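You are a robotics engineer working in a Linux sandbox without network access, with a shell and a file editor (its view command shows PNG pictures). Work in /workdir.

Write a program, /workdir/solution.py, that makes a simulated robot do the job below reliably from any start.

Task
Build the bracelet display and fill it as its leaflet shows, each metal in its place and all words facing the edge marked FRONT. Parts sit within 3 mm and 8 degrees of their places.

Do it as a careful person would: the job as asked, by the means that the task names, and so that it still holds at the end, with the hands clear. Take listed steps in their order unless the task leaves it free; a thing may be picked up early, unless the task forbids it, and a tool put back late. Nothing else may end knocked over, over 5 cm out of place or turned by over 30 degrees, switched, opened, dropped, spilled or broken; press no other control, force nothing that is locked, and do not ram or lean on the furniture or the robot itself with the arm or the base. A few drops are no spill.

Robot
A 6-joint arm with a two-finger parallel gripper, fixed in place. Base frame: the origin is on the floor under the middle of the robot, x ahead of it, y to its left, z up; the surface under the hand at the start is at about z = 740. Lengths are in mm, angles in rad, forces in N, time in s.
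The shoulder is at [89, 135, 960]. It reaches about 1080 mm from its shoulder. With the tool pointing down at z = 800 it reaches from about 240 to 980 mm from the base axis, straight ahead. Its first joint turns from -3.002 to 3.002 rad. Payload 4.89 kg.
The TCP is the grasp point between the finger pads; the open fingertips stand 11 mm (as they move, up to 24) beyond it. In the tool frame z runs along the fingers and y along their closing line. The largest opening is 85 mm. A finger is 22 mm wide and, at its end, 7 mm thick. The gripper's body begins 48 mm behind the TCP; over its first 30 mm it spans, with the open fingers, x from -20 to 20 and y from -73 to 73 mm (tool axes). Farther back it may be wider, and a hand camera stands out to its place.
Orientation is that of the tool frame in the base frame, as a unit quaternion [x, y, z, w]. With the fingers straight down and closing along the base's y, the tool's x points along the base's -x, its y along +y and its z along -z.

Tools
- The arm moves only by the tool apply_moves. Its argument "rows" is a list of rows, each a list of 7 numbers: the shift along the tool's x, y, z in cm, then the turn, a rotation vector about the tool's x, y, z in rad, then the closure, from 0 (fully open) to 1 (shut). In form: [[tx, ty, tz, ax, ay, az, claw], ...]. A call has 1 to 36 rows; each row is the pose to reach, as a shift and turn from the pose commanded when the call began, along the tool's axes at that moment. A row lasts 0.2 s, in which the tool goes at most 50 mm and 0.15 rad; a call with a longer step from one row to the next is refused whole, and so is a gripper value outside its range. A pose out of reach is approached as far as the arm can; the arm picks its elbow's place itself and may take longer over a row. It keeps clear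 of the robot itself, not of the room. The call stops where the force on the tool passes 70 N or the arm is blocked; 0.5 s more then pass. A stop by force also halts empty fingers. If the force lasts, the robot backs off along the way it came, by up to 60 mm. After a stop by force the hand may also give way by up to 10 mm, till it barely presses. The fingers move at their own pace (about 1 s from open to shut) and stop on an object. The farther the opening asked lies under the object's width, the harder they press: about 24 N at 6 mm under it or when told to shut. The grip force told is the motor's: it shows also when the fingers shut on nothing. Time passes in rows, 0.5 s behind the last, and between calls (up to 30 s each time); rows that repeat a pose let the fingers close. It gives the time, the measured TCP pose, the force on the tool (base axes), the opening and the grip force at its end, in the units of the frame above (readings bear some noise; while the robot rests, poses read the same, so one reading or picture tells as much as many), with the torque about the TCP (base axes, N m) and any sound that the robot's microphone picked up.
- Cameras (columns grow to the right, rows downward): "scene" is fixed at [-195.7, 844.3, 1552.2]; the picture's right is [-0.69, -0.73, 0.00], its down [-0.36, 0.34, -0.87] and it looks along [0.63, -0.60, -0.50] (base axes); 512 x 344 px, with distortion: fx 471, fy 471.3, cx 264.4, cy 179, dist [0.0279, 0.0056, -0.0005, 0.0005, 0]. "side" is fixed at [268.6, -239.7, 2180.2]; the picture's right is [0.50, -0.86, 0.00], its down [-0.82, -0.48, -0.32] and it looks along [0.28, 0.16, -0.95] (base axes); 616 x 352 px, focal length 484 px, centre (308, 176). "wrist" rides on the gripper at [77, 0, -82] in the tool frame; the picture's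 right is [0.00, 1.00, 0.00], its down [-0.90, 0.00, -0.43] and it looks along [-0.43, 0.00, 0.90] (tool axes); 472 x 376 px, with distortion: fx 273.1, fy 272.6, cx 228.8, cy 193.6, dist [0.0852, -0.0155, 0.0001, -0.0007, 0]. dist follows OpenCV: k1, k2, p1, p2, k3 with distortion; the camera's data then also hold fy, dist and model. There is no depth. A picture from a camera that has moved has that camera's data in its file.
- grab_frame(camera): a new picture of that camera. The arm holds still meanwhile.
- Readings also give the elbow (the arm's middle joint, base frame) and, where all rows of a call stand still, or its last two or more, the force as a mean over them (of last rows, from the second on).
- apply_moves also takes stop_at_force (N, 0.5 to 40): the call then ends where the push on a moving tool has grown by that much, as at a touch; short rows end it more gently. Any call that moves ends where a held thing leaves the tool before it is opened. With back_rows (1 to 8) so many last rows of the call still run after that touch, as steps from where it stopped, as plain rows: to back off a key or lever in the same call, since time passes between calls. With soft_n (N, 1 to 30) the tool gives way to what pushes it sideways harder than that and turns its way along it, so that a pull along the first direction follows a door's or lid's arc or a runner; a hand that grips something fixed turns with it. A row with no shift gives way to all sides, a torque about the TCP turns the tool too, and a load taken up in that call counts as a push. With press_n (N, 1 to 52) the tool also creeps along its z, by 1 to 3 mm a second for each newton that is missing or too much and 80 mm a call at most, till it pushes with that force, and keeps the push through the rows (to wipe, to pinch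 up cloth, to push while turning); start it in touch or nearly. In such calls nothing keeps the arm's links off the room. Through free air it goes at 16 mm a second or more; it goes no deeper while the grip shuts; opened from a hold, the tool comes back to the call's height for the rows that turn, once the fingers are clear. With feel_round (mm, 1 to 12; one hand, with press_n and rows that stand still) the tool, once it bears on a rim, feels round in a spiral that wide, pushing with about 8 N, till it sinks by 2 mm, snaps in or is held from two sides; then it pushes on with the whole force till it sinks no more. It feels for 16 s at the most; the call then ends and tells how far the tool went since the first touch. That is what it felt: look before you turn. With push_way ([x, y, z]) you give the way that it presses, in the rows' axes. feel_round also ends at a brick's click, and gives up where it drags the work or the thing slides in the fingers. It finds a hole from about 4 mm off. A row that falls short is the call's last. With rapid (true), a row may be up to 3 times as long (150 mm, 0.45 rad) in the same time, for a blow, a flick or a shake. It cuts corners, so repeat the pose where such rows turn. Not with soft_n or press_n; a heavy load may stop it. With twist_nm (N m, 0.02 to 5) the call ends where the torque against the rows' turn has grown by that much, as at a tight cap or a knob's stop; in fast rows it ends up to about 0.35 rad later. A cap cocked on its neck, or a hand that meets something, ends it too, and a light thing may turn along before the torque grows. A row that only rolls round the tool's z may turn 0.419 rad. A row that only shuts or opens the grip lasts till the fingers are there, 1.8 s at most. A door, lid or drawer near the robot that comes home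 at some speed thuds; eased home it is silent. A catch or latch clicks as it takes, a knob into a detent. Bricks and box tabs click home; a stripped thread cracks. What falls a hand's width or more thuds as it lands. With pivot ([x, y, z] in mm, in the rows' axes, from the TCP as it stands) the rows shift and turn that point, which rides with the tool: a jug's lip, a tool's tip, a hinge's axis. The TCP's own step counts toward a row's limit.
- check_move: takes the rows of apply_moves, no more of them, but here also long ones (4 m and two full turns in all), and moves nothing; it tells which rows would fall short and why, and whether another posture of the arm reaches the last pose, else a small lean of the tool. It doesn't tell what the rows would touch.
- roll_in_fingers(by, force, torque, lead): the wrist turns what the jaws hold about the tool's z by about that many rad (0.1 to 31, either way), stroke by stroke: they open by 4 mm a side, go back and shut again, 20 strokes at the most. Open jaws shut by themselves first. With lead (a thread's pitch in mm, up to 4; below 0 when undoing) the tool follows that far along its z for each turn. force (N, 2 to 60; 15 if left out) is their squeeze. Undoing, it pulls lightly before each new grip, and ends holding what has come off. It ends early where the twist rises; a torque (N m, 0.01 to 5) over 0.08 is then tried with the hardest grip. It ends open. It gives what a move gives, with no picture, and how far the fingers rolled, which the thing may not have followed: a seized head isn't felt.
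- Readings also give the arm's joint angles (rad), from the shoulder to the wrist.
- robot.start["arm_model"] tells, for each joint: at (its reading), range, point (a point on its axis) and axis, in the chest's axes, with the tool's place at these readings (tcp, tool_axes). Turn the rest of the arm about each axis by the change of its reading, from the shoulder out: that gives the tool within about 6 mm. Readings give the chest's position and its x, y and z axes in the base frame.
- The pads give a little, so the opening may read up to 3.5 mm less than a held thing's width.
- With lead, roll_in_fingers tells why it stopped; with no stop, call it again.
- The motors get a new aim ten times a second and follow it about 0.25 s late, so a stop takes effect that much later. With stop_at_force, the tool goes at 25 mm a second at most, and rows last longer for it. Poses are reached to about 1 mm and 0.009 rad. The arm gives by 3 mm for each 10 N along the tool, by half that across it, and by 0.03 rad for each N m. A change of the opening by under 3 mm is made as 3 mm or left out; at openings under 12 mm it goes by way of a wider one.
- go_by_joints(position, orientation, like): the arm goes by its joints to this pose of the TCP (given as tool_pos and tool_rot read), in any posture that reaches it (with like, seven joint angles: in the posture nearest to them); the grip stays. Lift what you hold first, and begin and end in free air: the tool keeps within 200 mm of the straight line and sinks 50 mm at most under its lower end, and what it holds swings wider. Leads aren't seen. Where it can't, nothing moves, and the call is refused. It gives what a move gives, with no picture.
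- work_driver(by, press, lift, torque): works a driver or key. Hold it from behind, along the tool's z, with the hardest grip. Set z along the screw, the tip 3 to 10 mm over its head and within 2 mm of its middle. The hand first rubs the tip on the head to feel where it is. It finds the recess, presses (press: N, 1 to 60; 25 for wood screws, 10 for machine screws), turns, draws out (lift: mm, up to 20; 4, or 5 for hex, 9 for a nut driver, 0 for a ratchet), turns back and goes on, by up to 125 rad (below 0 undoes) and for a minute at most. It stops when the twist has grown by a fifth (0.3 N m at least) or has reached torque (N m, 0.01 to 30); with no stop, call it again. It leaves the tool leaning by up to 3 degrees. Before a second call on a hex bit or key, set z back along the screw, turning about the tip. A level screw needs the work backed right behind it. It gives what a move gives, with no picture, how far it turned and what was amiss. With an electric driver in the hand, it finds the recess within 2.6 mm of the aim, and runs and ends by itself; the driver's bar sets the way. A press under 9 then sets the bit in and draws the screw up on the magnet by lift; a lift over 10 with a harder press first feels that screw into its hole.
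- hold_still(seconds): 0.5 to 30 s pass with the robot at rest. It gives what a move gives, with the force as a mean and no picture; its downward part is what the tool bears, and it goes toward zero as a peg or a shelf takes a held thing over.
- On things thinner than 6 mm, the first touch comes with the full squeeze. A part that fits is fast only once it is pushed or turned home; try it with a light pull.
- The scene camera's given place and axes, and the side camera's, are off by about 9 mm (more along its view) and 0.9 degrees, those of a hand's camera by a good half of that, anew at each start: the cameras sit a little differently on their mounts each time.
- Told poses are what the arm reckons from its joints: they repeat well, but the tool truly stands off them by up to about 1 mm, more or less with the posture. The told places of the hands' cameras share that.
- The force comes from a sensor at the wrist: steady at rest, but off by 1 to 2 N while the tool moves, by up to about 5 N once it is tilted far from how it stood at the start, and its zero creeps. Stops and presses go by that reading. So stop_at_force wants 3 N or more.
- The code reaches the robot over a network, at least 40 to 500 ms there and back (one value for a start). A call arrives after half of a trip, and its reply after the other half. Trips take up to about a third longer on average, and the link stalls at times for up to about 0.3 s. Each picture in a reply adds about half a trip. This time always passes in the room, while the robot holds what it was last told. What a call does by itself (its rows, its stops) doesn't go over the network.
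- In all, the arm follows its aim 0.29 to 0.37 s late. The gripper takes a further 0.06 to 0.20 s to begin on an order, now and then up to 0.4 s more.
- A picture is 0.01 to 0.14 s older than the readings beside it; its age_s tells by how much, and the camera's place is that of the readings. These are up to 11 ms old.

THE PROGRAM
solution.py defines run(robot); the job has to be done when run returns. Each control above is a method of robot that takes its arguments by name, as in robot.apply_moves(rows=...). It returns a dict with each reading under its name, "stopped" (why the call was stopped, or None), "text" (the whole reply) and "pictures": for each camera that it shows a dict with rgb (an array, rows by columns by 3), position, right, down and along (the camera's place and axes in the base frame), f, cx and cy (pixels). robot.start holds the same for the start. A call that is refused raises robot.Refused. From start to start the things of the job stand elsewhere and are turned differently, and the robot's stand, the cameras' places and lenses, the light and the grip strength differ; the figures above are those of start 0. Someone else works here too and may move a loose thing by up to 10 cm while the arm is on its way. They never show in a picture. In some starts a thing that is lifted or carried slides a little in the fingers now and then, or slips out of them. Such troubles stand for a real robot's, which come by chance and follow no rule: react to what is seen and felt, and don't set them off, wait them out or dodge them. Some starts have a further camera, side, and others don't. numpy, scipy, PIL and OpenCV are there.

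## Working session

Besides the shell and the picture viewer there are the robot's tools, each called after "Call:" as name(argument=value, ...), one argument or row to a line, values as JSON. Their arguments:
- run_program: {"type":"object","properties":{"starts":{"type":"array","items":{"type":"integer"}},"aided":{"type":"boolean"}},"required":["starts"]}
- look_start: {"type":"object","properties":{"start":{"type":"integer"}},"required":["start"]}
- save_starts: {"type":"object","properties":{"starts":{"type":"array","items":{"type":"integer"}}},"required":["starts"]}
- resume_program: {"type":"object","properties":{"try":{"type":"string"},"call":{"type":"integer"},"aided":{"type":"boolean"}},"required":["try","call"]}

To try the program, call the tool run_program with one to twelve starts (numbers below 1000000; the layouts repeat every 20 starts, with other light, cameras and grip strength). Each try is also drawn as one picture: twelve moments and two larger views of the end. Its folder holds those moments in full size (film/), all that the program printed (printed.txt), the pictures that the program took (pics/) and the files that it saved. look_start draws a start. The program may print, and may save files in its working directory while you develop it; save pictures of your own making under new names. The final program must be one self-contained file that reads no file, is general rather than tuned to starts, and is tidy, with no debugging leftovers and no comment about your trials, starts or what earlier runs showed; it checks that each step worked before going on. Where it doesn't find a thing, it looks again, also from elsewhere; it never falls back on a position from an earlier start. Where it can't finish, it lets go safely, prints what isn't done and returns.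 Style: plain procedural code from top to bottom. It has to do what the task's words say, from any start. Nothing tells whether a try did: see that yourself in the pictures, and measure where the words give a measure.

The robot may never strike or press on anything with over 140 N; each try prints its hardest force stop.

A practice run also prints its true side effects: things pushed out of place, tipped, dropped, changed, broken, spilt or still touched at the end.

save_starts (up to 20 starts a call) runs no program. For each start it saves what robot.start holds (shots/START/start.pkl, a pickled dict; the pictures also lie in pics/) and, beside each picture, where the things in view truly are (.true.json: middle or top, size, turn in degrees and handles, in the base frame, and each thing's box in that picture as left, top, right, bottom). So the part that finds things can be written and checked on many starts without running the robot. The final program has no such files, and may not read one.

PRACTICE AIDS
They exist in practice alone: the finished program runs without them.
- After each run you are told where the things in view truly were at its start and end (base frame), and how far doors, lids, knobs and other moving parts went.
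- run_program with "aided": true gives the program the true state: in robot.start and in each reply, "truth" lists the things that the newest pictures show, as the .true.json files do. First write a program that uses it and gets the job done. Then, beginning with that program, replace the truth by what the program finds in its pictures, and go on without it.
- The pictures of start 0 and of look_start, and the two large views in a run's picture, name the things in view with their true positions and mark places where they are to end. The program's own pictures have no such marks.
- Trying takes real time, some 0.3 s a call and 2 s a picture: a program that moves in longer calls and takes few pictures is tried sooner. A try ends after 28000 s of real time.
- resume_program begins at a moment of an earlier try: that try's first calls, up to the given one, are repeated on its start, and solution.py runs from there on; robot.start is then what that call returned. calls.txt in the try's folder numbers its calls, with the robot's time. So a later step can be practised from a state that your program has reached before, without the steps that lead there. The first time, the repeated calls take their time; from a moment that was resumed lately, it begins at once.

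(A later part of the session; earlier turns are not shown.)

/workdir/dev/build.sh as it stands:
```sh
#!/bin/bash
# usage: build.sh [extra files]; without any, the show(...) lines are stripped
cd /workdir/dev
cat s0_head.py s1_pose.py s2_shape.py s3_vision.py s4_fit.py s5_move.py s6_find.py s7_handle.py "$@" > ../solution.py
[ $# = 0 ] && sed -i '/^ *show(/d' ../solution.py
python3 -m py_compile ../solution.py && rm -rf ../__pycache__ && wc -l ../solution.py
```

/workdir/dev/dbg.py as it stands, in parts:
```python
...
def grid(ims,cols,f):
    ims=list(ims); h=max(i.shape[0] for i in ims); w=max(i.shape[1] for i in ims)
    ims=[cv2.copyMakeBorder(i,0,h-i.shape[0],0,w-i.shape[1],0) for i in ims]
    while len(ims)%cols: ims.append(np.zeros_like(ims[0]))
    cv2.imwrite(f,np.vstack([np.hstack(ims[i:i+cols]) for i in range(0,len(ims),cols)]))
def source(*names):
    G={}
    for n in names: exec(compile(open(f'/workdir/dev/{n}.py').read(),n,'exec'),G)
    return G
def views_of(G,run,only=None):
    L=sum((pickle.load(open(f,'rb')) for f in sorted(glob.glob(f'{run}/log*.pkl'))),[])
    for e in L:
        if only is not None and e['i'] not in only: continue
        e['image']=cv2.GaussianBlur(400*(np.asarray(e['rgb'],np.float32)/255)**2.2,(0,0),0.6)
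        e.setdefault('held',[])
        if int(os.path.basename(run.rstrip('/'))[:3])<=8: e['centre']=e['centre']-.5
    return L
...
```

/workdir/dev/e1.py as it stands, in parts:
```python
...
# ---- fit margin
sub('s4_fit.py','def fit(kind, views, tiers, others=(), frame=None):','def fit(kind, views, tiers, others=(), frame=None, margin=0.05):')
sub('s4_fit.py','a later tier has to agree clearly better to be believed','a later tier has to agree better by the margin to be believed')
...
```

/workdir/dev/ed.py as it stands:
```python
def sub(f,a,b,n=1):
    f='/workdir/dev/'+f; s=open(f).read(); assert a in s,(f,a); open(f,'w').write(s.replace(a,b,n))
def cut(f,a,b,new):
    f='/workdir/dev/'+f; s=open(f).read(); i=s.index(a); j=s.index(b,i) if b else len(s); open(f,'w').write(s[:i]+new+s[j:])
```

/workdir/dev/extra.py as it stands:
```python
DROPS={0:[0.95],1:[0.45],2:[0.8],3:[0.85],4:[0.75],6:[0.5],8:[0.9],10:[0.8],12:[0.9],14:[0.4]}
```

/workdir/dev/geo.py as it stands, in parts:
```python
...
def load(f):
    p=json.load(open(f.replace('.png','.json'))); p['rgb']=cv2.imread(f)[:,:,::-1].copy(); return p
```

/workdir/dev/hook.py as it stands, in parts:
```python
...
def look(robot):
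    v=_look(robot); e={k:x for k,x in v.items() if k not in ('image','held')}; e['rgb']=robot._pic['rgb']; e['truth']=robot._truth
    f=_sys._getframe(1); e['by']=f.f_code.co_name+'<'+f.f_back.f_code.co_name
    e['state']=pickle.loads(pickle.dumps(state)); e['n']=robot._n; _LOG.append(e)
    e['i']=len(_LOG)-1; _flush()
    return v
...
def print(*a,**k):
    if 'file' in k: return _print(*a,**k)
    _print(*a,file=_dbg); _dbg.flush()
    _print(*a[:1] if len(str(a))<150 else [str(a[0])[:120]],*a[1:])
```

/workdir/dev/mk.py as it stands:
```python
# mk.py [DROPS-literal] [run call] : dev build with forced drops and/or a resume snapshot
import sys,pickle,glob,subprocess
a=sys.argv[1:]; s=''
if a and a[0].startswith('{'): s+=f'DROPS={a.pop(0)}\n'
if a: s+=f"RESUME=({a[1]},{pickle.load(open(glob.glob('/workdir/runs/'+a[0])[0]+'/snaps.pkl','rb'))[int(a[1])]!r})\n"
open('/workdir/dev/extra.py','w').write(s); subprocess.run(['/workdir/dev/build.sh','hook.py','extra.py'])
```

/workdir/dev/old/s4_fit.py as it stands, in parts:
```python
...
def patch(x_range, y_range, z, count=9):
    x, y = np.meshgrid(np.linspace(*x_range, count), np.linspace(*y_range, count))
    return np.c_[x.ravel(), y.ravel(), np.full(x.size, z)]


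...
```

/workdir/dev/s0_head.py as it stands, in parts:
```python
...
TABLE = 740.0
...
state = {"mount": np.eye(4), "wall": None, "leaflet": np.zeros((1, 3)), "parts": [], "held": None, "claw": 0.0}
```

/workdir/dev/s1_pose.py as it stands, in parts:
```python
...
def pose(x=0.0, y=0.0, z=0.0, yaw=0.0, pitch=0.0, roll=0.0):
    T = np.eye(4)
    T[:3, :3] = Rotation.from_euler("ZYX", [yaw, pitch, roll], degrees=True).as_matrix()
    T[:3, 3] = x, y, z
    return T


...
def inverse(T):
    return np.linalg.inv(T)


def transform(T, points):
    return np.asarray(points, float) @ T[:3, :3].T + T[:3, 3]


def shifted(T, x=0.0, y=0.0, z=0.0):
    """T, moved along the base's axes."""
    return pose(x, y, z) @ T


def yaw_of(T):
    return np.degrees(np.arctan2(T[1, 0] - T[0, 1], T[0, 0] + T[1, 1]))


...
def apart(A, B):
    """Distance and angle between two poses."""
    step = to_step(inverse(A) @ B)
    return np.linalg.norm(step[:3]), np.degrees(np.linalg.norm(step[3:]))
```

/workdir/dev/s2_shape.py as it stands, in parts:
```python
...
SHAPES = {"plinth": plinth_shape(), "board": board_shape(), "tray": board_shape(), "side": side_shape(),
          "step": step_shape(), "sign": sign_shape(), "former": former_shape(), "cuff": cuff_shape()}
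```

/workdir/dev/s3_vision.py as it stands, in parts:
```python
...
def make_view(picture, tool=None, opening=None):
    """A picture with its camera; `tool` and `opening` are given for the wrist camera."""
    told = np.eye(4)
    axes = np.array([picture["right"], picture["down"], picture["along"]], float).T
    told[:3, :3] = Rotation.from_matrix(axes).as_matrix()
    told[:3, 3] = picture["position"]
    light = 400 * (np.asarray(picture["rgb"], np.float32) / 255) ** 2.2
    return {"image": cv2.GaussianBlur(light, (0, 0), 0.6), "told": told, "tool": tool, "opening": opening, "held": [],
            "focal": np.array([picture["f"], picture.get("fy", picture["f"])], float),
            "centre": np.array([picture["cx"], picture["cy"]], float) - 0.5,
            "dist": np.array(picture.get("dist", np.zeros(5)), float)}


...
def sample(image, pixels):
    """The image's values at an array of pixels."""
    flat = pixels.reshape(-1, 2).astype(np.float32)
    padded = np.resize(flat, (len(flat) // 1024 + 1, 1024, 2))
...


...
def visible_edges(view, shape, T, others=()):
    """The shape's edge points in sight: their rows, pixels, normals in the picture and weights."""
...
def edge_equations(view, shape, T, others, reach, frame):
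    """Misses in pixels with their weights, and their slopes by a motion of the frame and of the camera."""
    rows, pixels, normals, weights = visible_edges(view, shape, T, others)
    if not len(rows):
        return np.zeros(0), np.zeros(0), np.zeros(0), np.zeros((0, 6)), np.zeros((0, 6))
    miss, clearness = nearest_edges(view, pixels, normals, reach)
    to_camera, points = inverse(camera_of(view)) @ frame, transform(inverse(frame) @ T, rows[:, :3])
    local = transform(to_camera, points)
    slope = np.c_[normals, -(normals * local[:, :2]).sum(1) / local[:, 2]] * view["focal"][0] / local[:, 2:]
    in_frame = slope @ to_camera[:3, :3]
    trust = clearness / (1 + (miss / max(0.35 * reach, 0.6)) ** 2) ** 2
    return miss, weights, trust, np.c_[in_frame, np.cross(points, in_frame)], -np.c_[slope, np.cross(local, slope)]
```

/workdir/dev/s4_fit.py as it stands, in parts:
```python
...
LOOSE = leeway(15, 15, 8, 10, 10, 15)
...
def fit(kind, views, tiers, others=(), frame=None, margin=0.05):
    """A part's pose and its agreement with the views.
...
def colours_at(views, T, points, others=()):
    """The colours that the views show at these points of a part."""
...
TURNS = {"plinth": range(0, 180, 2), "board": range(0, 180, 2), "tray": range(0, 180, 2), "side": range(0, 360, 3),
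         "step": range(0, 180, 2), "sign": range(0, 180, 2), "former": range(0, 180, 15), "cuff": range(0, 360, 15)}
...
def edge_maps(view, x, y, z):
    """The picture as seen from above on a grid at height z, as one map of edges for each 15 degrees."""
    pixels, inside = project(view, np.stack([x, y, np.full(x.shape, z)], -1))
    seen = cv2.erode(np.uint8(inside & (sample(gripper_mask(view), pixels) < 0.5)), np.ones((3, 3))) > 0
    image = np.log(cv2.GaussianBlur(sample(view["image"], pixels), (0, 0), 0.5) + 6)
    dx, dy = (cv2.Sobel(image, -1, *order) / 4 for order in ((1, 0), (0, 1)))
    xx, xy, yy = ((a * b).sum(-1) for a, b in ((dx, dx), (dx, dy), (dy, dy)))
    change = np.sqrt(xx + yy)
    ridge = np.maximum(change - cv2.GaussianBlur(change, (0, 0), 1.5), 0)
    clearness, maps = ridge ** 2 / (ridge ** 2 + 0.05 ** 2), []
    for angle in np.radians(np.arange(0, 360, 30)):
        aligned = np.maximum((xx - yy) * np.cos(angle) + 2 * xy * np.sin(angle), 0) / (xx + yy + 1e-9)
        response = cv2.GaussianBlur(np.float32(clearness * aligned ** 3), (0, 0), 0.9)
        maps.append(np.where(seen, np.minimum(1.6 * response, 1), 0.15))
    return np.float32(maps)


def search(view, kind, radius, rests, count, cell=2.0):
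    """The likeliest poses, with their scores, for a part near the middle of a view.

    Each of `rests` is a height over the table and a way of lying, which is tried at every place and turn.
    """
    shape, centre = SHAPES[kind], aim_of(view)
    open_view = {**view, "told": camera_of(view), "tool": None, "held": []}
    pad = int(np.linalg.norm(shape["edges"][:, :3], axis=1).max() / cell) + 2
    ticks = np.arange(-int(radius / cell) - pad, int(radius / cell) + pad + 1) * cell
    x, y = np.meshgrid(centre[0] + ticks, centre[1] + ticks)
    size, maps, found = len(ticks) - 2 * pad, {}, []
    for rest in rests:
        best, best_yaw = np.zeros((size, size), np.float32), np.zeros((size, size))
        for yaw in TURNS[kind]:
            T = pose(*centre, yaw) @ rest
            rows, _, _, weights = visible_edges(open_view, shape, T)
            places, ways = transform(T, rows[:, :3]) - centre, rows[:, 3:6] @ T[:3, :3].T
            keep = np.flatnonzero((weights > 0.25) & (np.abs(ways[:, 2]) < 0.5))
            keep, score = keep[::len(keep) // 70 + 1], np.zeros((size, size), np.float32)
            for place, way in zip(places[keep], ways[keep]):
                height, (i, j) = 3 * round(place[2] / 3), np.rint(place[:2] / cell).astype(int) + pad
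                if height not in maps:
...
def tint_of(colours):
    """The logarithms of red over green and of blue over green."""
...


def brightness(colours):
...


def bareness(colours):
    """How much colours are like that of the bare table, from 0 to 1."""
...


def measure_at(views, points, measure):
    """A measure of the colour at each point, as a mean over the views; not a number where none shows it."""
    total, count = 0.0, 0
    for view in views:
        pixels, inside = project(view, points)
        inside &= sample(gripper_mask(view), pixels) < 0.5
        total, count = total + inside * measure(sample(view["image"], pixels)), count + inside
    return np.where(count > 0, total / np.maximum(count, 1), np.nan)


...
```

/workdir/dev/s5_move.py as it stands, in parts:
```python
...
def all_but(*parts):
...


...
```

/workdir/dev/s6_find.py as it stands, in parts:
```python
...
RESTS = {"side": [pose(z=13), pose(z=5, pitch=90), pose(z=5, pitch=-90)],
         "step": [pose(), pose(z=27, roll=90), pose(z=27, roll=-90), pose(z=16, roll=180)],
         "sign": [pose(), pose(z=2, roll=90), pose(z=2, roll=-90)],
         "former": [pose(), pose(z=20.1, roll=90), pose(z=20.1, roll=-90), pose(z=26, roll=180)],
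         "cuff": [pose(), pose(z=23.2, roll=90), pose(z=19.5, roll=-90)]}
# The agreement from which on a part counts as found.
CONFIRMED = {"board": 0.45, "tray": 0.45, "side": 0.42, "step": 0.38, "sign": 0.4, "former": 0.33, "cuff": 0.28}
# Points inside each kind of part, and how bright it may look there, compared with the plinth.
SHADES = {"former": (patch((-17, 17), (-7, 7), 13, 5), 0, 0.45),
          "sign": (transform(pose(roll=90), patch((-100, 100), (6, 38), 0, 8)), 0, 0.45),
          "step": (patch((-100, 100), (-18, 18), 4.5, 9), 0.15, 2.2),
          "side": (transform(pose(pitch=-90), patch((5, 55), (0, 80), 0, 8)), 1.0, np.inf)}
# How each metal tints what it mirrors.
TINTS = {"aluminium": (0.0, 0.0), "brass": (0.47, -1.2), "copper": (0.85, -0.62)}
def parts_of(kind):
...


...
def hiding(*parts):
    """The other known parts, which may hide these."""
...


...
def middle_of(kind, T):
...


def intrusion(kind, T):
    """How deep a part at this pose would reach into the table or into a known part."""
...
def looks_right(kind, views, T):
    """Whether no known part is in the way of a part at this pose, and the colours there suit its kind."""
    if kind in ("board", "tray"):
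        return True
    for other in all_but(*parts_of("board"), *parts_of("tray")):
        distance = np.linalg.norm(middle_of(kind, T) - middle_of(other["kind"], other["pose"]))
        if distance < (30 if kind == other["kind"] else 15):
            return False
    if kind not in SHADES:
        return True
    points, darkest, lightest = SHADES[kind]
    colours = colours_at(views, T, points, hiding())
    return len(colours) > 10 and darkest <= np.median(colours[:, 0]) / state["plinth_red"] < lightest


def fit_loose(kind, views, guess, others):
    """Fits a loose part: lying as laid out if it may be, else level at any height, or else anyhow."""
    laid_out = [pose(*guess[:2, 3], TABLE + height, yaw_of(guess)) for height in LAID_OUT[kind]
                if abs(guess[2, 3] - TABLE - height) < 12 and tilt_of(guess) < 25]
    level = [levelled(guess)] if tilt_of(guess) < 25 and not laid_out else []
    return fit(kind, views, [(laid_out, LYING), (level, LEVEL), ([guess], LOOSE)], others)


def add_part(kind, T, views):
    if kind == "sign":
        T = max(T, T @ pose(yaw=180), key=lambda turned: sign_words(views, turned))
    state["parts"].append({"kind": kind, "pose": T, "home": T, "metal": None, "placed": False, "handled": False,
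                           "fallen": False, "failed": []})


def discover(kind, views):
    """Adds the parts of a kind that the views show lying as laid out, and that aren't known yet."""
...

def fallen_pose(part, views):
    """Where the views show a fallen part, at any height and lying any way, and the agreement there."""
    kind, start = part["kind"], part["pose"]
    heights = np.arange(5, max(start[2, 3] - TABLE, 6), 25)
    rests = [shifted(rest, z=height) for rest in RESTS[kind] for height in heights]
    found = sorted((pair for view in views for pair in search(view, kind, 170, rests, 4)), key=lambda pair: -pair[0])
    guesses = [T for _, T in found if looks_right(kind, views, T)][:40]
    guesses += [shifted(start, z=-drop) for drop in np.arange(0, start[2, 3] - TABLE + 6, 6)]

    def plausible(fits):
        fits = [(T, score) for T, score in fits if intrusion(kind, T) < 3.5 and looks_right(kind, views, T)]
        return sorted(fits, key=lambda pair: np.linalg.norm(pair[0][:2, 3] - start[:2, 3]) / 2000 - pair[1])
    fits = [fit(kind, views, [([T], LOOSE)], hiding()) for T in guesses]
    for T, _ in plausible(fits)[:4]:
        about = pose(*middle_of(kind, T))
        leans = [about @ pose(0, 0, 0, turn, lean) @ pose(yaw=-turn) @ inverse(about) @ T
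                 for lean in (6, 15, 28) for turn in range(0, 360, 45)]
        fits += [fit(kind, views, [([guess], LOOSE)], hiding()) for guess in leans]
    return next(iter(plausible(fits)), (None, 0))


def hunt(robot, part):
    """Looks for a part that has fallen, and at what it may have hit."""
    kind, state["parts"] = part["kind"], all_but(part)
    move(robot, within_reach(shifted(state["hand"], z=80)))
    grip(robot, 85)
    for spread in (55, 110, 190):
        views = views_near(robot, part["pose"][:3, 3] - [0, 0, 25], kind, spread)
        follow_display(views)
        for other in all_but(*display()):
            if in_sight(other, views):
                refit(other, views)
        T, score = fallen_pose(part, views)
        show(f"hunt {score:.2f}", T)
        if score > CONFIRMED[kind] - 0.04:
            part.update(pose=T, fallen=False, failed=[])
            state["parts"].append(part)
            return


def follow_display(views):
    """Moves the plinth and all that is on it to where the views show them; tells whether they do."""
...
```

```bash
cd /workdir/dev; sed -i 's/(0, 80), 0, 8)), 1.0, np.inf)/(0, 80), 0, 8)), 0.6, np.inf)/' s6_find.py; python3 mk.py '{0:[0.95],1:[0.45],2:[0.8],3:[0.85],4:[0.75],6:[0.5],8:[0.9],10:[0.8],12:[0.9],14:[0.4]}'
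```

```text
1627 ../solution.py
```

Call:
run_program(
  starts=[0,5,7],
  aided=true,
)

```text
start 0: the program crashed; ended at 198 s after 106 calls; force stops 0; side effects: none; picture: runs/016_start0/film.png
truly, at the start (base frame, mm): display plinth middle [667.0, -17.0, 749.0], turned -169.0 degrees; stepped side middle [758.0, 305.0, 815.0], turned -8.0 degrees; cuff former middle [715.0, -235.0, 761.0], turned -90.0 degrees; aluminium wide cuff middle [573.0, -235.0, 755.0], turned -90.0 degrees; stepped side middle [799.0, 299.0, 815.0], turned -8.0 degrees; cuff former middle [715.0, -325.0, 761.0], turned -90.0 degrees; brass wide cuff middle [563.0, -359.0, 755.0], turned -123.0 degrees; cuff former middle [720.0, -432.0, 761.0], turned 9.0 degrees; cuff former middle [813.0, -447.0, 761.0], turned -25.0 degrees; display step middle [647.0, 319.0, 766.0], turned -98.0 degrees; cuff former middle [785.0, -235.0, 761.0], turned -90.0 degrees; copper wide cuff middle [643.0, -415.0, 755.0], turned -90.0 degrees; display step middle [567.0, 330.0, 766.0], turned -98.0 degrees; cuff former middle [785.0, -325.0, 761.0], turned -90.0 degrees; aluminium wide cuff middle [643.0, -235.0, 755.0], turned -90.0 degrees; brass wide cuff middle [643.0, -325.0, 755.0], turned -90.0 degrees
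truly, at the end (base frame, mm): display plinth middle [667.0, -17.0, 749.0], turned -169.0 degrees; stepped side middle [772.0, 30.0, 822.0], turned -157.0 degrees; cuff former middle [715.0, -235.0, 761.0], turned -90.0 degrees; aluminium wide cuff middle [573.0, -235.0, 755.0], turned -90.0 degrees; stepped side middle [799.0, 299.0, 815.0], turned -8.0 degrees; cuff former middle [715.0, -325.0, 761.0], turned -90.0 degrees; brass wide cuff middle [563.0, -359.0, 755.0], turned -123.0 degrees; cuff former middle [720.0, -432.0, 761.0], turned 9.0 degrees; cuff former middle [813.0, -447.0, 761.0], turned -25.0 degrees; display step middle [647.0, 319.0, 766.0], turned -98.0 degrees; cuff former middle [785.0, -235.0, 761.0], turned -90.0 degrees; copper wide cuff middle [643.0, -415.0, 755.0], turned -90.0 degrees; display step middle [567.0, 330.0, 766.0], turned -98.0 degrees; cuff former middle [785.0, -325.0, 761.0], turned -90.0 degrees; aluminium wide cuff middle [643.0, -235.0, 755.0], turned -90.0 degrees; brass wide cuff middle [643.0, -325.0, 755.0], turned -90.0 degrees
cpu 72
Traceback (most recent call last):
  File "solution.py", line 1610, in run
    else: _run(R)
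          ~~~~^^^
  File "solution.py", line 1549, in run
    build(robot, jobs)
    ~~~~~^^^^^^^^^^^^^
  File "solution.py", line 1584, in build
    def build(robot,jobs): _J[0]=jobs; _build(robot,jobs)
                                       ~~~~~~^^^^^^^^^^^^
  File "solution.py", line 1532, in build
    hunt(robot, part)
    ~~~~^^^^^^^^^^^^^
  File "solution.py", line 1587, in hunt
    def hunt(robot,part): _snap(robot); _hunt(robot,part); _truths(robot,part)
                                                           ~~~~~~~^^^^^^^^^^^^
  File "solution.py", line 1594, in _truths
    x=min(c,key=lambda x:np.linalg.norm(np.array(x.get('middle',x.get('top')))-m)); show(f"  truth near {np.round(m)}: "+str({k:v for k,v in x.items() if k not in ('box','name')})[:160])
  File "solution.py", line 1594, in <lambda>
    x=min(c,key=lambda x:np.linalg.norm(np.array(x.get('middle',x.get('top')))-m)); show(f"  truth near {np.round(m)}: "+str({k:v for k,v in x.items() if k not in ('box','name')})[:160])
                                        ~~~~~~~~~~~~~~~~~~~~~~~~~~~~~~~~~~~~~~^~
TypeError: unsupported operand type(s) for -: 'NoneType' and 'float'

start 5: the program crashed; ended at 192 s after 107 calls; force stops 0; side effects: none; picture: runs/016_start5/film.png
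truly, at the start (base frame, mm): display plinth middle [481.0, 475.0, 749.0], turned -43.0 degrees; stepped side middle [372.0, 776.0, 815.0], turned 45.0 degrees; cuff former middle [692.0, 400.0, 761.0], turned -168.0 degrees; aluminium wide cuff middle [575.0, 242.0, 753.0], turned -118.0 degrees; stepped side middle [402.0, 806.0, 815.0], turned 45.0 degrees; cuff former middle [771.0, 311.0, 761.0], turned -45.0 degrees; brass wide cuff middle [634.0, 172.0, 752.0], turned 74.0 degrees; cuff former middle [843.0, 236.0, 761.0], turned -39.0 degrees; cuff former middle [884.0, 297.0, 761.0], turned -45.0 degrees; display step middle [294.0, 696.0, 766.0], turned -45.0 degrees; cuff former middle [760.0, 447.0, 761.0], turned 27.0 degrees; copper wide cuff middle [783.0, 196.0, 755.0], turned -45.0 degrees; display step middle [237.0, 640.0, 766.0], turned -45.0 degrees; cuff former middle [820.0, 360.0, 761.0], turned -45.0 degrees; aluminium wide cuff middle [656.0, 324.0, 755.0], turned -45.0 degrees; brass wide cuff middle [720.0, 260.0, 755.0], turned -45.0 degrees
truly, at the end (base frame, mm): display plinth middle [481.0, 475.0, 749.0], turned -43.0 degrees; stepped side middle [388.0, 558.0, 822.0], turned -35.0 degrees; cuff former middle [692.0, 400.0, 761.0], turned -168.0 degrees; aluminium wide cuff middle [575.0, 242.0, 753.0], turned -118.0 degrees; stepped side middle [402.0, 806.0, 815.0], turned 45.0 degrees; cuff former middle [771.0, 311.0, 761.0], turned -45.0 degrees; brass wide cuff middle [634.0, 172.0, 752.0], turned 74.0 degrees; cuff former middle [843.0, 236.0, 761.0], turned -39.0 degrees; cuff former middle [884.0, 297.0, 761.0], turned -45.0 degrees; display step middle [294.0, 696.0, 766.0], turned -45.0 degrees; cuff former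 middle [760.0, 447.0, 761.0], turned 27.0 degrees; copper wide cuff middle [783.0, 196.0, 755.0], turned -45.0 degrees; display step middle [237.0, 640.0, 766.0], turned -45.0 degrees; cuff former middle [820.0, 360.0, 761.0], turned -45.0 degrees; aluminium wide cuff middle [656.0, 324.0, 755.0], turned -45.0 degrees; brass wide cuff middle [720.0, 260.0, 755.0], turned -45.0 degrees
cpu 77
Traceback (most recent call last):
  File "solution.py", line 1610, in run
    else: _run(R)
          ~~~~^^^
  File "solution.py", line 1549, in run
    build(robot, jobs)
    ~~~~~^^^^^^^^^^^^^
  File "solution.py", line 1584, in build
    def build(robot,jobs): _J[0]=jobs; _build(robot,jobs)
                                       ~~~~~~^^^^^^^^^^^^
  File "solution.py", line 1532, in build
    hunt(robot, part)
    ~~~~^^^^^^^^^^^^^
  File "solution.py", line 1587, in hunt
    def hunt(robot,part): _snap(robot); _hunt(robot,part); _truths(robot,part)
                                                           ~~~~~~~^^^^^^^^^^^^
  File "solution.py", line 1594, in _truths
    x=min(c,key=lambda x:np.linalg.norm(np.array(x.get('middle',x.get('top')))-m)); show(f"  truth near {np.round(m)}: "+str({k:v for k,v in x.items() if k not in ('box','name')})[:160])
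  File "solution.py", line 1594, in <lambda>
    x=min(c,key=lambda x:np.linalg.norm(np.array(x.get('middle',x.get('top')))-m)); show(f"  truth near {np.round(m)}: "+str({k:v for k,v in x.items() if k not in ('box','name')})[:160])
                                        ~~~~~~~~~~~~~~~~~~~~~~~~~~~~~~~~~~~~~~^~
TypeError: unsupported operand type(s) for -: 'NoneType' and 'float'

start 7: the program crashed; ended at 198 s after 107 calls; force stops 0; side effects: none; picture: runs/016_start7/film.png
truly, at the start (base frame, mm): display plinth middle [441.0, 469.0, 749.0], turned -44.0 degrees; stepped side middle [282.0, 790.0, 815.0], turned 44.0 degrees; cuff former middle [636.0, 375.0, 761.0], turned -45.0 degrees; aluminium wide cuff middle [464.0, 177.0, 747.0], turned 15.0 degrees; stepped side middle [312.0, 819.0, 815.0], turned 44.0 degrees; cuff former middle [700.0, 311.0, 761.0], turned -45.0 degrees; brass wide cuff middle [391.0, 256.0, 747.0], turned 22.0 degrees; cuff former middle [810.0, 213.0, 758.0], turned 93.0 degrees; cuff former middle [859.0, 315.0, 759.0], turned 86.0 degrees; display step middle [202.0, 712.0, 766.0], turned -46.0 degrees; cuff former middle [662.0, 483.0, 758.0], turned -79.0 degrees; copper wide cuff middle [713.0, 197.0, 755.0], turned -45.0 degrees; display step middle [144.0, 656.0, 766.0], turned -46.0 degrees; cuff former middle [783.0, 356.0, 761.0], turned -59.0 degrees; aluminium wide cuff middle [541.0, 280.0, 755.0], turned 176.0 degrees; brass wide cuff middle [649.0, 260.0, 755.0], turned -45.0 degrees
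truly, at the end (base frame, mm): display plinth middle [441.0, 469.0, 749.0], turned -44.0 degrees; stepped side middle [353.0, 560.0, 822.0], turned -38.0 degrees; cuff former middle [636.0, 375.0, 761.0], turned -45.0 degrees; aluminium wide cuff middle [464.0, 177.0, 747.0], turned 15.0 degrees; stepped side middle [312.0, 819.0, 815.0], turned 44.0 degrees; cuff former middle [700.0, 311.0, 761.0], turned -45.0 degrees; brass wide cuff middle [391.0, 256.0, 747.0], turned 22.0 degrees; cuff former middle [810.0, 213.0, 758.0], turned 93.0 degrees; cuff former middle [859.0, 315.0, 759.0], turned 86.0 degrees; display step middle [202.0, 712.0, 766.0], turned -46.0 degrees; cuff former middle [662.0, 483.0, 758.0], turned -79.0 degrees; copper wide cuff middle [713.0, 197.0, 755.0], turned -45.0 degrees; display step middle [144.0, 656.0, 766.0], turned -46.0 degrees; cuff former middle [783.0, 356.0, 761.0], turned -59.0 degrees; aluminium wide cuff middle [541.0, 280.0, 755.0], turned 176.0 degrees; brass wide cuff middle [649.0, 260.0, 755.0], turned -45.0 degrees
cpu 76
Traceback (most recent call last):
  File "solution.py", line 1610, in run
    else: _run(R)
          ~~~~^^^
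  File "solution.py", line 1549, in run
    build(robot, jobs)
    ~~~~~^^^^^^^^^^^^^
  File "solution.py", line 1584, in build
    def build(robot,jobs): _J[0]=jobs; _build(robot,jobs)
                                       ~~~~~~^^^^^^^^^^^^
  File "solution.py", line 1532, in build
    hunt(robot, part)
    ~~~~^^^^^^^^^^^^^
  File "solution.py", line 1587, in hunt
    def hunt(robot,part): _snap(robot); _hunt(robot,part); _truths(robot,part)
                                                           ~~~~~~~^^^^^^^^^^^^
  File "solution.py", line 1594, in _truths
    x=min(c,key=lambda x:np.linalg.norm(np.array(x.get('middle',x.get('top')))-m)); show(f"  truth near {np.round(m)}: "+str({k:v for k,v in x.items() if k not in ('box','name')})[:160])
  File "solution.py", line 1594, in <lambda>
    x=min(c,key=lambda x:np.linalg.norm(np.array(x.get('middle',x.get('top')))-m)); show(f"  truth near {np.round(m)}: "+str({k:v for k,v in x.items() if k not in ('box','name')})[:160])
                                        ~~~~~~~~~~~~~~~~~~~~~~~~~~~~~~~~~~~~~~^~
TypeError: unsupported operand type(s) for -: 'NoneType' and 'float'
```

```bash
cd /workdir/dev; python3 - <<'E'
import pickle
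L=pickle.load(open('/workdir/runs/016_start0/log00.pkl','rb')); t=L[-1]['truth']; print(type(t), t if not isinstance(t,(list,dict)) else (t[:2] if isinstance(t,list) else str(t)[:600]))
E
tail -n 12 ../runs/016_start0/dbg.txt; for s in 5 7; do grep -E "hunt|TEST|hold" ../runs/016_start$s/dbg.txt; done
```

```text
<class 'list'> [{'name': 'display plinth', 'centre': [667.0, -17.0, 749.0], 'size': [270.0, 190.0, 18.0], 'yaw': -169.0, 'tilt': 0, 'foot_top_z': [740.0, 758.0]}, {'name': 'stepped side', 'centre': [772.0, 30.0, 822.0], 'size': [10.0, 175.0, 129.0], 'yaw': -157.0, 'tilt': 0, 'foot_top_z': [758.0, 887.0]}]
[21]   grasp merit 5.0 room 6.6 w 10 0.0 22.0 60.5 | 90.0 0.0 0.0
[22]   refit side 0.57 d -0.1 -0.0 -0.0 | -0.0 -0.0 0.0
[23]   hold 0.43 9.9 0.0 -0.1 0.0 | 0.1 0.0 0.0
[24]   hold 0.48 9.9 -0.2 0.0 1.2 | 0.1 0.9 0.0
[24] TEST drop side 770.6 31.2 794.7 | -156.1 0.2 -0.1
[24] snap 90
[28]   display 0.49 d 0.5 0.3 0.0 | -0.0 0.0 0.0
[28]   refit former 0.80 d 0.1 0.6 0.2 | -0.8 -0.0 0.0
[28]   refit former 0.80 d -0.5 1.1 1.3 | -7.2 1.3 -1.9
[28]   refit cuff 0.55 d -0.0 -0.8 0.0 | -1.2 0.0 -0.0
[28] hunt 0.62 771.6 29.6 770.9 | -157.1 0.2 0.3
cpu 72
[23]   hold 0.52 10.0 -0.0 0.7 0.0 | 0.0 -0.0 -0.0
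[24]   hold 0.50 10.0 0.0 0.1 0.0 | 0.1 -0.0 -0.0
[24] TEST drop side 396.8 568.5 830.8 | -36.4 -0.1 -0.3
[28] hunt 0.45 372.5 586.1 742.7 | -154.4 89.7 70.7
[23]   hold 0.45 10.0 0.0 0.2 -0.0 | -0.0 -0.0 -0.0
[24]   hold 0.44 10.0 0.0 0.0 0.0 | 0.0 -0.0 -0.0
[24] TEST drop side 354.5 562.9 795.6 | -37.1 0.1 -0.1
[28] hunt 0.62 353.1 560.2 770.8 | -37.6 0.1 0.2
```

```bash
cd /workdir/dev; python3 - <<'E'
from ed import *
sub('hook.py',"np.array(x.get('middle',x.get('top')))","np.array(x['centre'])")
sub('hook.py',"if k not in ('box','name')","if k in ('centre','yaw','tilt')")
E
cat > t_hunt.py <<'E'
# t_hunt.py RUN [k] : replays the k-th hunt of a run
from dbg import *
import time
G=source('s0_head','s1_pose','s2_shape','s3_vision','s4_fit','s5_move','s6_find','s7_handle'); G['show']=lambda *a:None
globals().update({k:v for k,v in G.items() if not k.startswith('__')})
def txt(T): return 'None' if T is None else '%.1f %.1f %.1f | %.1f %.1f %.1f'%(*T[:3,3],*Rotation.from_matrix(T[:3,:3]).as_euler('ZYX',degrees=True))
def cases(run):
    run=glob.glob('/workdir/runs/'+run)[0]; L=views_of(G,run); S=pickle.load(open(run+'/snaps.pkl','rb'))
    for n,s in S.items():
        st,jobs=pickle.loads(s); f=[p for p in st['parts'] if p['fallen']]
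        if not f: continue
        V=[e for e in L if e['n']>n][:4]
        if len(V)<4: continue
        state.clear(); state.update(st); part=f[0]; state['parts']=all_but(part); follow_display(V)
        key={'cuff':'wide cuff'}.get(part['kind'],part['kind'])
        known=[middle_of(p['kind'],p['pose']) for p in parts_of(part['kind'])]
        tr=[x for x in (V[-1]['truth'] or []) if key in x['name'] and not (key=='step' and 'stepped' in x['name']) and min([np.linalg.norm(k-x['centre']) for k in known]+[99])>15]
        yield n,part,V,[(x['centre'],x['yaw'],x['tilt']) for x in tr]
if __name__=='__main__':
  for r in sys.argv[1:]:
    for n,part,V,tr in cases(r):
        t=time.time(); T,s=fallen_pose(part,V); print(r,n,V[0]['i'],part['kind'],'%.2f'%s,txt(T),'mid',T is not None and middle_of(part['kind'],T).round(),'truth',tr,'%.0fs'%(time.time()-t))
E
cat > t_h2.py <<'E'
from t_hunt import *
for n,part,V,tr in cases('016_start5'):
    kind='side'; T=pose(388,558,771,-35); T,s=fit(kind,V,[([T],LOOSE)],hiding()); print(txt(T),s,intrusion(kind,T),looks_right(kind,V,T))
    rests=[shifted(rest,z=h) for rest in RESTS[kind] for h in (5,30,55,80)]
    for v in V:
        f=search(v,kind,170,rests,4); print([(round(float(a),2),round(apart(T,b)[0]),round(apart(T,b)[1])) for a,b in f[:8]], min((round(apart(T,b)[0]),round(apart(T,b)[1]),i) for i,(a,b) in enumerate(f)))
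E
python3 t_h2.py; python3 ov.py 016_start5 25,26,27,28 1 2 n
```

```text
387.4 558.4 770.8 | -35.0 0.0 0.1 0.6294148596529664 0.11769752288653379 True
[(0.47, 130, 116), (0.46, 162, 126), (0.46, 183, 124), (0.45, 56, 90), (0.45, 10, 90), (0.45, 23, 173), (0.44, 123, 116), (0.44, 123, 116)] (10, 90, 4)
[(0.56, 68, 173), (0.53, 103, 173), (0.53, 82, 173), (0.52, 103, 126), (0.52, 112, 126), (0.51, 62, 173), (0.51, 29, 173), (0.51, 42, 173)] (10, 90, 25)
[(0.57, 74, 173), (0.55, 72, 173), (0.55, 78, 173), (0.54, 94, 173), (0.49, 185, 126), (0.49, 86, 90), (0.48, 78, 90), (0.48, 33, 173)] (20, 90, 18)
[(0.49, 92, 173), (0.48, 76, 173), (0.48, 71, 173), (0.47, 74, 173), (0.43, 84, 90), (0.42, 151, 126), (0.42, 112, 91), (0.42, 73, 164)] (10, 179, 21)
```

View /workdir/pics/a.png

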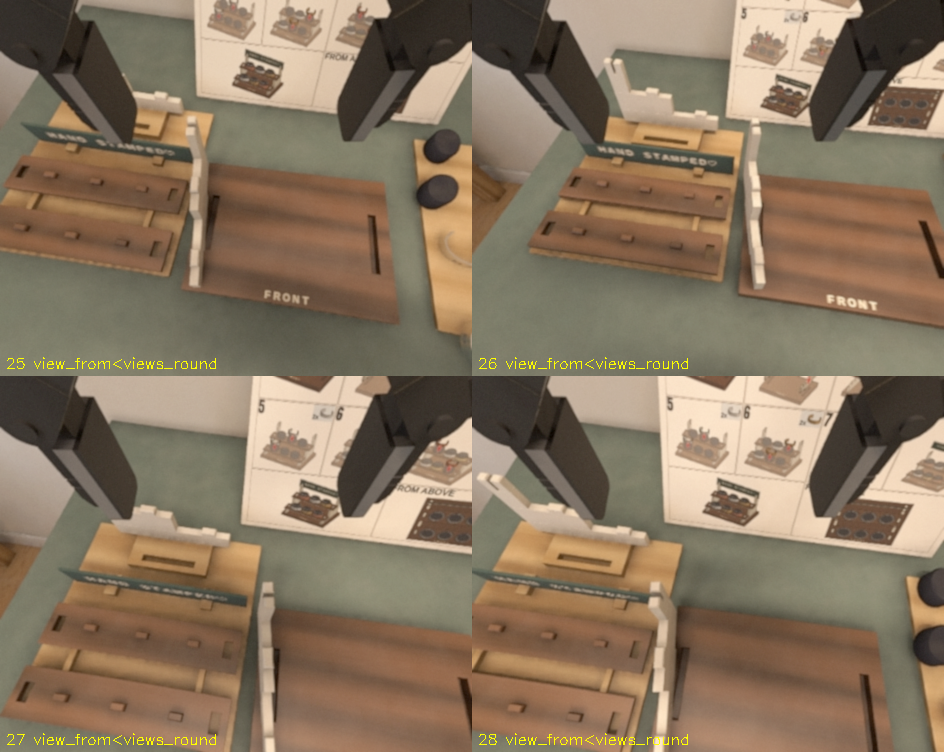

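```bash
cd /workdir/dev; cat > t_h3.py <<'E'
from t_hunt import *
def likeness(colours, colour):
    return np.exp(-np.sum((tint_of(colours) - tint_of(colour)) ** 2, -1) / 0.3 ** 2 - (brightness(colours) - brightness(colour)) ** 2 / 1.2**2)
ims=[]
for r in ('016_start5','016_start7','016_start0'):
  L=views_of(G,'/workdir/runs/'+r)
  for n,part,V,tr in cases(r):
    row=[V[1]['rgb'][::-1,::-1,::-1]]
    for kind,vs in (('side',L[15:18]),('step',L[15:18]),('former',L[9:15])):
        p=parts_of(kind)[0]; c=np.median(colours_at(vs,p['pose'],SHADES[kind][0],hiding(p)),axis=0); print(kind,c,tint_of(c),brightness(c))
        row.append(cv2.cvtColor(np.uint8(255*likeness(V[1]['image'],c))[::-1,::-1],cv2.COLOR_GRAY2BGR))
    ims+=[cv2.resize(i,None,fx=.6,fy=.6,interpolation=cv2.INTER_AREA) for i in row]
grid(ims,4,'../pics/a.png')
E
python3 t_h3.py
```

```text
side [135.64  93.72  58.37] [ 0.36 -0.46] 4.6042597883848675
step [57.6  24.63 10.45] [ 0.81 -0.76] 3.55222737063367
former [6.   4.01 3.25] [ 0.29 -0.14] 2.1305212428618763
side [85.87 59.25 36.65] [ 0.36 -0.46] 4.168071069860013
step [43.66 19.49  8.3 ] [ 0.75 -0.74] 3.3255998971543392
former [5.42 3.79 3.27] [ 0.25 -0.09] 2.0991244663354833
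side [54.05 40.55 27.48] [ 0.28 -0.37] 3.7998430111157937
step [36.79 16.86  8.04] [ 0.72 -0.63] 3.2011246860376
former [5.63 4.4  4.78] [0.17 0.06] 2.1901939105987083
```

View /workdir/pics/a.png

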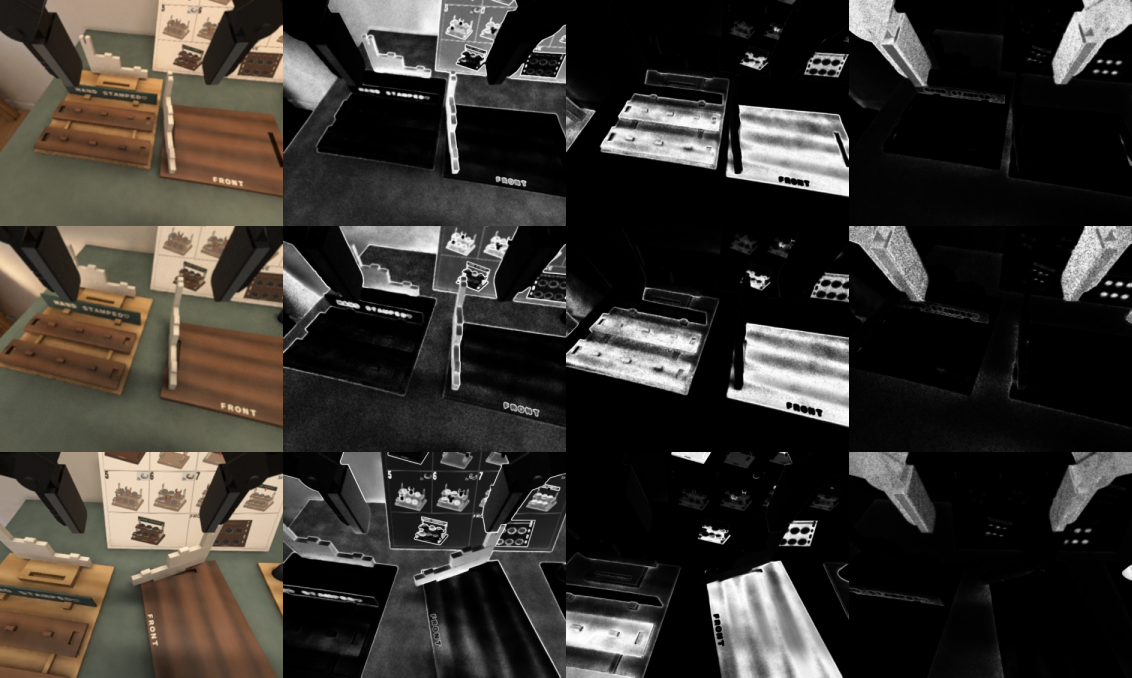

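```bash
cd /workdir/dev; cat > e2.py <<'E'
from ed import *
sub('s3_vision.py','''    """A picture with its camera; `tool` and `opening` are given for the wrist camera."""''','''    """A picture with its camera; `tool` and `opening` are given for the wrist camera.

    Edges count only where the view's "interest" is 1.
    """''')
sub('s3_vision.py','''            "focal": np.array''','''            "interest": np.ones(light.shape[:2], np.float32),
            "focal": np.array''')
sub('s3_vision.py','trust = clearness / (1','trust = sample(view["interest"], pixels + miss[:, None] * normals) * clearness / (1')
sub('s4_fit.py','clearness, maps = ridge ** 2 / (ridge ** 2 + 0.05 ** 2), []','clearness, maps = sample(view["interest"], pixels) * ridge ** 2 / (ridge ** 2 + 0.05 ** 2), []')
sub('s4_fit.py','def search(view, kind, radius, rests, count, cell=2.0):','def search(view, kind, radius, rests, count, cell=2.0, turns=None):')
sub('s4_fit.py','for yaw in TURNS[kind]:','for yaw in TURNS[kind] if turns is None else turns:')
sub('s4_fit.py','pad = int(np.linalg.norm(shape["edges"][:, :3], axis=1).max() / cell) + 2','pad = int(max(np.hypot(*transform(rest, shape["edges"][:, :3]).T[:2]).max() for rest in rests) / cell) + 2')
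sub('s4_fit.py','def measure_at(','''def likeness(colours, colour):
    """How much colours are like this one, from 0 to 1."""
    return np.exp(-np.sum((tint_of(colours) - tint_of(colour)) ** 2, -1) / 0.3 ** 2
                  - (brightness(colours) - brightness(colour)) ** 2 / 1.2 ** 2)


def measure_at(''')
cut('s6_find.py','# Points inside each','# How each metal','''# Points inside those kinds of parts that have a colour of their own.
INSIDE = {"former": patch((-17, 17), (-7, 7), 13, 5), "step": patch((-100, 100), (-18, 18), 4.5, 9),
          "sign": transform(pose(roll=90), patch((-100, 100), (6, 38), 0, 8)),
          "side": transform(pose(pitch=-90), patch((5, 55), (0, 80), 0, 8))}
''')
cut('s6_find.py','    if kind not in SHADES:','def fit_loose','''    if kind not in ("former", "sign"):
        return True
    colours = colours_at(views, T, INSIDE[kind], hiding())
    return len(colours) > 10 and np.median(colours[:, 0]) < 0.45 * state["plinth_red"]


''')
sub('s6_find.py','''"fallen": False, "failed": []})
''','''"fallen": False, "failed": []})
    if kind in INSIDE:
        state["parts"][-1]["colour"] = np.median(colours_at(views, T, INSIDE[kind]), axis=0)
''')
sub('s6_find.py','# The agreement from which','''# The pitches and rolls at which a fallen part is looked for.
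LEANS = {"side": [(0, 0), (0, 15), (0, -15), *((way * pitch, 0) for pitch in (20, 45, 70, 90) for way in (1, -1))],
         "step": [(0, 0), (0, 180), *((way * pitch, turn * roll) for way in (1, -1) for turn in (1, -1)
                                      for pitch, roll in ((10, 0), (20, 0), (0, 25), (0, 55), (0, 90), (12, 25)))],
         "sign": [(0, roll) for roll in (0, 45, -45, 90, -90)],
         "former": [(30, 0), (60, 0), *((0, roll) for roll in (0, 30, 60, 90, 135, 180))],
         "cuff": [(30, 0), (-30, 0), (65, 0), (-65, 0), *((0, roll) for roll in (0, 30, -30, 60, -60, 90, -90))]}
# The agreement from which''')
cut('s6_find.py','def fallen_pose(','def hunt','''def narrowed(view, part):
    """The view with an interest only in edges that border on a part's colour and belong to no known part."""
    interest = np.ones(view["image"].shape[:2], np.uint8)
    if "colour" in part:
        alike = likeness(view["image"], part["colour"]) * (1 - bareness(view["image"])) > 0.3
        interest = cv2.dilate(cv2.morphologyEx(np.uint8(alike), cv2.MORPH_OPEN, np.ones((2, 2))), np.ones((9, 9)))
    for other in state["parts"]:
        _, pixels, normals, _ = visible_edges(view, SHAPES[other["kind"]], other["pose"], hiding(other))
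        along = 2.5 * normals[:, ::-1] * [1, -1]
        cv2.polylines(interest, np.int32(np.rint(np.stack([pixels - along, pixels + along], 1))), False, 0, 2)
    return {**view, "interest": np.float32(interest)}


def fallen_pose(part, views):
    """Where the views show a fallen part, at any height and lying any way, and the agreement there."""
    kind, start, views = part["kind"], part["pose"], [narrowed(view, part) for view in views]
    middle, top = middle_of(kind, pose()), start[2, 3] - TABLE + 15
    leans = [pose(pitch=pitch, roll=roll) @ pose(*-middle) for pitch, roll in sorted(set(LEANS[kind]))]
    rests = [shifted(T, z=height - transform(T, SHAPES[kind]["points"])[:, 2].min())
             for T in leans for height in np.arange(5, max(top, 6), 22)]
    turns = np.arange(0, 360, 15) if kind in ("former", "cuff") else yaw_of(start) + np.arange(-54, 55, 3)
    found = [pair for view in views for pair in search(view, kind, 150, rests, 2, turns=turns)]
    guesses = [shifted(start, z=-drop) for drop in np.arange(0, top, 8)]
    for _, T in sorted(found, key=lambda pair: -pair[0]):
        if len(guesses) < 100 and not any(np.all(np.array(apart(T, other)) < 8) for other in guesses):
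            guesses.append(T)

    def plausible(fits):
        fits = [(T, score) for T, score in fits if intrusion(kind, T) < 3.5 and looks_right(kind, views, T)]
        return sorted(fits, key=lambda pair: np.linalg.norm(pair[0][:2, 3] - start[:2, 3]) / 2000 - pair[1])
    fits = [fit(kind, views, [([T], LOOSE)], hiding()) for T in guesses]
    for T, _ in plausible(fits)[:3]:
        about = pose(*middle_of(kind, T))
        nudged = [about @ pose(0, 0, 0, turn, lean) @ pose(yaw=-turn) @ inverse(about) @ T
                  for lean in (6, 15) for turn in range(0, 360, 45)]
        fits += [fit(kind, views, [([guess], LOOSE)], hiding()) for guess in nudged]
    return next(iter(plausible(fits)), (None, 0))


''')
sub('s6_find.py','if score > CONFIRMED[kind] - 0.04:','if score > CONFIRMED[kind] - 0.1:')
sub('dbg.py',"e.setdefault('held',[])","e.setdefault('held',[]); e['interest']=np.ones(e['image'].shape[:2],np.float32)")
sub('hook.py',"not in ('image','held')","not in ('image','held','interest')")
sub('t_hunt.py',"follow_display(V)\n","follow_display(V)\n        if part['kind'] in INSIDE and 'colour' not in part: part['colour']=np.median(colours_at(L[9:18],part['home'],INSIDE[part['kind']]),axis=0)\n")
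E
python3 e2.py; sed -i 's/^        alike = likeness/        similar = likeness/; s/np.uint8(alike)/np.uint8(similar)/' s6_find.py; python3 t_hunt.py 016_start5 016_start7 016_start0
```

```text
016_start5 91 25 side 0.52 387.4 558.3 770.9 | -35.1 0.0 0.1 mid [387. 558. 828.] truth [([388.0, 558.0, 822.0], -35.0, 0)] 41s
016_start7 93 25 side 0.55 353.3 560.2 770.8 | -37.7 -0.0 0.3 mid [353. 560. 828.] truth [([353.0, 560.0, 822.0], -38.0, 0)] 33s
016_start0 90 25 side 0.55 771.5 29.6 770.9 | -157.2 0.1 0.3 mid [771.  30. 828.] truth [([772.0, 30.0, 822.0], -157.0, 0)] 33s
```

```bash
cd /workdir/dev; python3 mk.py '{0:[0.95],1:[0.45],2:[0.8],3:[0.85],4:[0.75],6:[0.5],8:[0.9],10:[0.8],12:[0.9],14:[0.4]}'
```

```text
1662 ../solution.py
```

Call:
run_program(
  starts=[0,7],
  aided=true,
)

```text
start 0: the program ran to its end; ended at 922 s after 450 calls; force stops 0; side effects: none; picture: runs/017_start0/film.png
truly, at the start (base frame, mm): display plinth middle [667.0, -17.0, 749.0], turned -169.0 degrees; stepped side middle [758.0, 305.0, 815.0], turned -8.0 degrees; cuff former middle [715.0, -235.0, 761.0], turned -90.0 degrees; aluminium wide cuff middle [573.0, -235.0, 755.0], turned -90.0 degrees; stepped side middle [799.0, 299.0, 815.0], turned -8.0 degrees; cuff former middle [715.0, -325.0, 761.0], turned -90.0 degrees; brass wide cuff middle [563.0, -359.0, 755.0], turned -123.0 degrees; cuff former middle [720.0, -432.0, 761.0], turned 9.0 degrees; cuff former middle [813.0, -447.0, 761.0], turned -25.0 degrees; display step middle [647.0, 319.0, 766.0], turned -98.0 degrees; cuff former middle [785.0, -235.0, 761.0], turned -90.0 degrees; copper wide cuff middle [643.0, -415.0, 755.0], turned -90.0 degrees; display step middle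 [567.0, 330.0, 766.0], turned -98.0 degrees; cuff former middle [785.0, -325.0, 761.0], turned -90.0 degrees; aluminium wide cuff middle [643.0, -235.0, 755.0], turned -90.0 degrees; brass wide cuff middle [643.0, -325.0, 755.0], turned -90.0 degrees
truly, at the end (base frame, mm): display plinth middle [667.0, -17.0, 749.0], turned -169.0 degrees; stepped side middle [778.0, 3.0, 809.0], turned -169.0 degrees; cuff former middle [715.0, -235.0, 761.0], turned -90.0 degrees; aluminium wide cuff middle [573.0, -235.0, 755.0], turned -90.0 degrees; stepped side middle [846.0, 117.0, 747.0], turned 172.0 degrees; cuff former middle [715.0, -325.0, 761.0], turned -90.0 degrees; brass wide cuff middle [563.0, -359.0, 755.0], turned -123.0 degrees; cuff former middle [720.0, -432.0, 761.0], turned 9.0 degrees; cuff former middle [813.0, -447.0, 761.0], turned -25.0 degrees; display step middle [650.0, 319.0, 766.0], turned -98.0 degrees; cuff former middle [785.0, -235.0, 761.0], turned -90.0 degrees; copper wide cuff middle [643.0, -415.0, 755.0], turned -90.0 degrees; display step middle [570.0, 330.0, 766.0], turned -98.0 degrees; cuff former middle [785.0, -325.0, 761.0], turned -90.0 degrees; aluminium wide cuff middle [643.0, -235.0, 755.0], turned -90.0 degrees; brass wide cuff middle [643.0, -325.0, 755.0], turned -90.0 degrees
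Not done: right side; lower step; upper step; left former of the lower step; middle former of the lower step; right form
cpu 370

start 7: the program ran to its end; ended at 800 s after 389 calls; force stops 0; side effects: none; picture: runs/017_start7/film.png
truly, at the start (base frame, mm): display plinth middle [441.0, 469.0, 749.0], turned -44.0 degrees; stepped side middle [282.0, 790.0, 815.0], turned 44.0 degrees; cuff former middle [636.0, 375.0, 761.0], turned -45.0 degrees; aluminium wide cuff middle [464.0, 177.0, 747.0], turned 15.0 degrees; stepped side middle [312.0, 819.0, 815.0], turned 44.0 degrees; cuff former middle [700.0, 311.0, 761.0], turned -45.0 degrees; brass wide cuff middle [391.0, 256.0, 747.0], turned 22.0 degrees; cuff former middle [810.0, 213.0, 758.0], turned 93.0 degrees; cuff former middle [859.0, 315.0, 759.0], turned 86.0 degrees; display step middle [202.0, 712.0, 766.0], turned -46.0 degrees; cuff former middle [662.0, 483.0, 758.0], turned -79.0 degrees; copper wide cuff middle [713.0, 197.0, 755.0], turned -45.0 degrees; display step middle [144.0, 656.0, 766.0], turned -46.0 degrees; cuff former middle [783.0, 356.0, 761.0], turned -59.0 degrees; aluminium wide cuff middle [541.0, 280.0, 755.0], turned 176.0 degrees; brass wide cuff middle [649.0, 260.0, 755.0], turned -45.0 degrees
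truly, at the end (base frame, mm): display plinth middle [441.0, 469.0, 749.0], turned -44.0 degrees; stepped side middle [359.0, 547.0, 809.0], turned -44.0 degrees; cuff former middle [636.0, 375.0, 761.0], turned -45.0 degrees; aluminium wide cuff middle [464.0, 177.0, 747.0], turned 15.0 degrees; stepped side middle [492.0, 686.0, 750.0], turned 88.0 degrees; cuff former middle [700.0, 311.0, 761.0], turned -45.0 degrees; brass wide cuff middle [391.0, 256.0, 747.0], turned 22.0 degrees; cuff former middle [810.0, 213.0, 758.0], turned 93.0 degrees; cuff former middle [859.0, 315.0, 759.0], turned 86.0 degrees; display step middle [202.0, 712.0, 766.0], turned -46.0 degrees; cuff former middle [662.0, 483.0, 758.0], turned -79.0 degrees; copper wide cuff middle [713.0, 197.0, 755.0], turned -45.0 degrees; display step middle [144.0, 656.0, 766.0], turned -46.0 degrees; cuff former middle [783.0, 356.0, 761.0], turned -59.0 degrees; aluminium wide cuff middle [541.0, 280.0, 755.0], turned 176.0 degrees; brass wide cuff middle [649.0, 260.0, 755.0], turned -45.0 degrees
Not done: right side; lower step; upper step; left former of the lower step; middle former of the lower step; right form
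cpu 318
```

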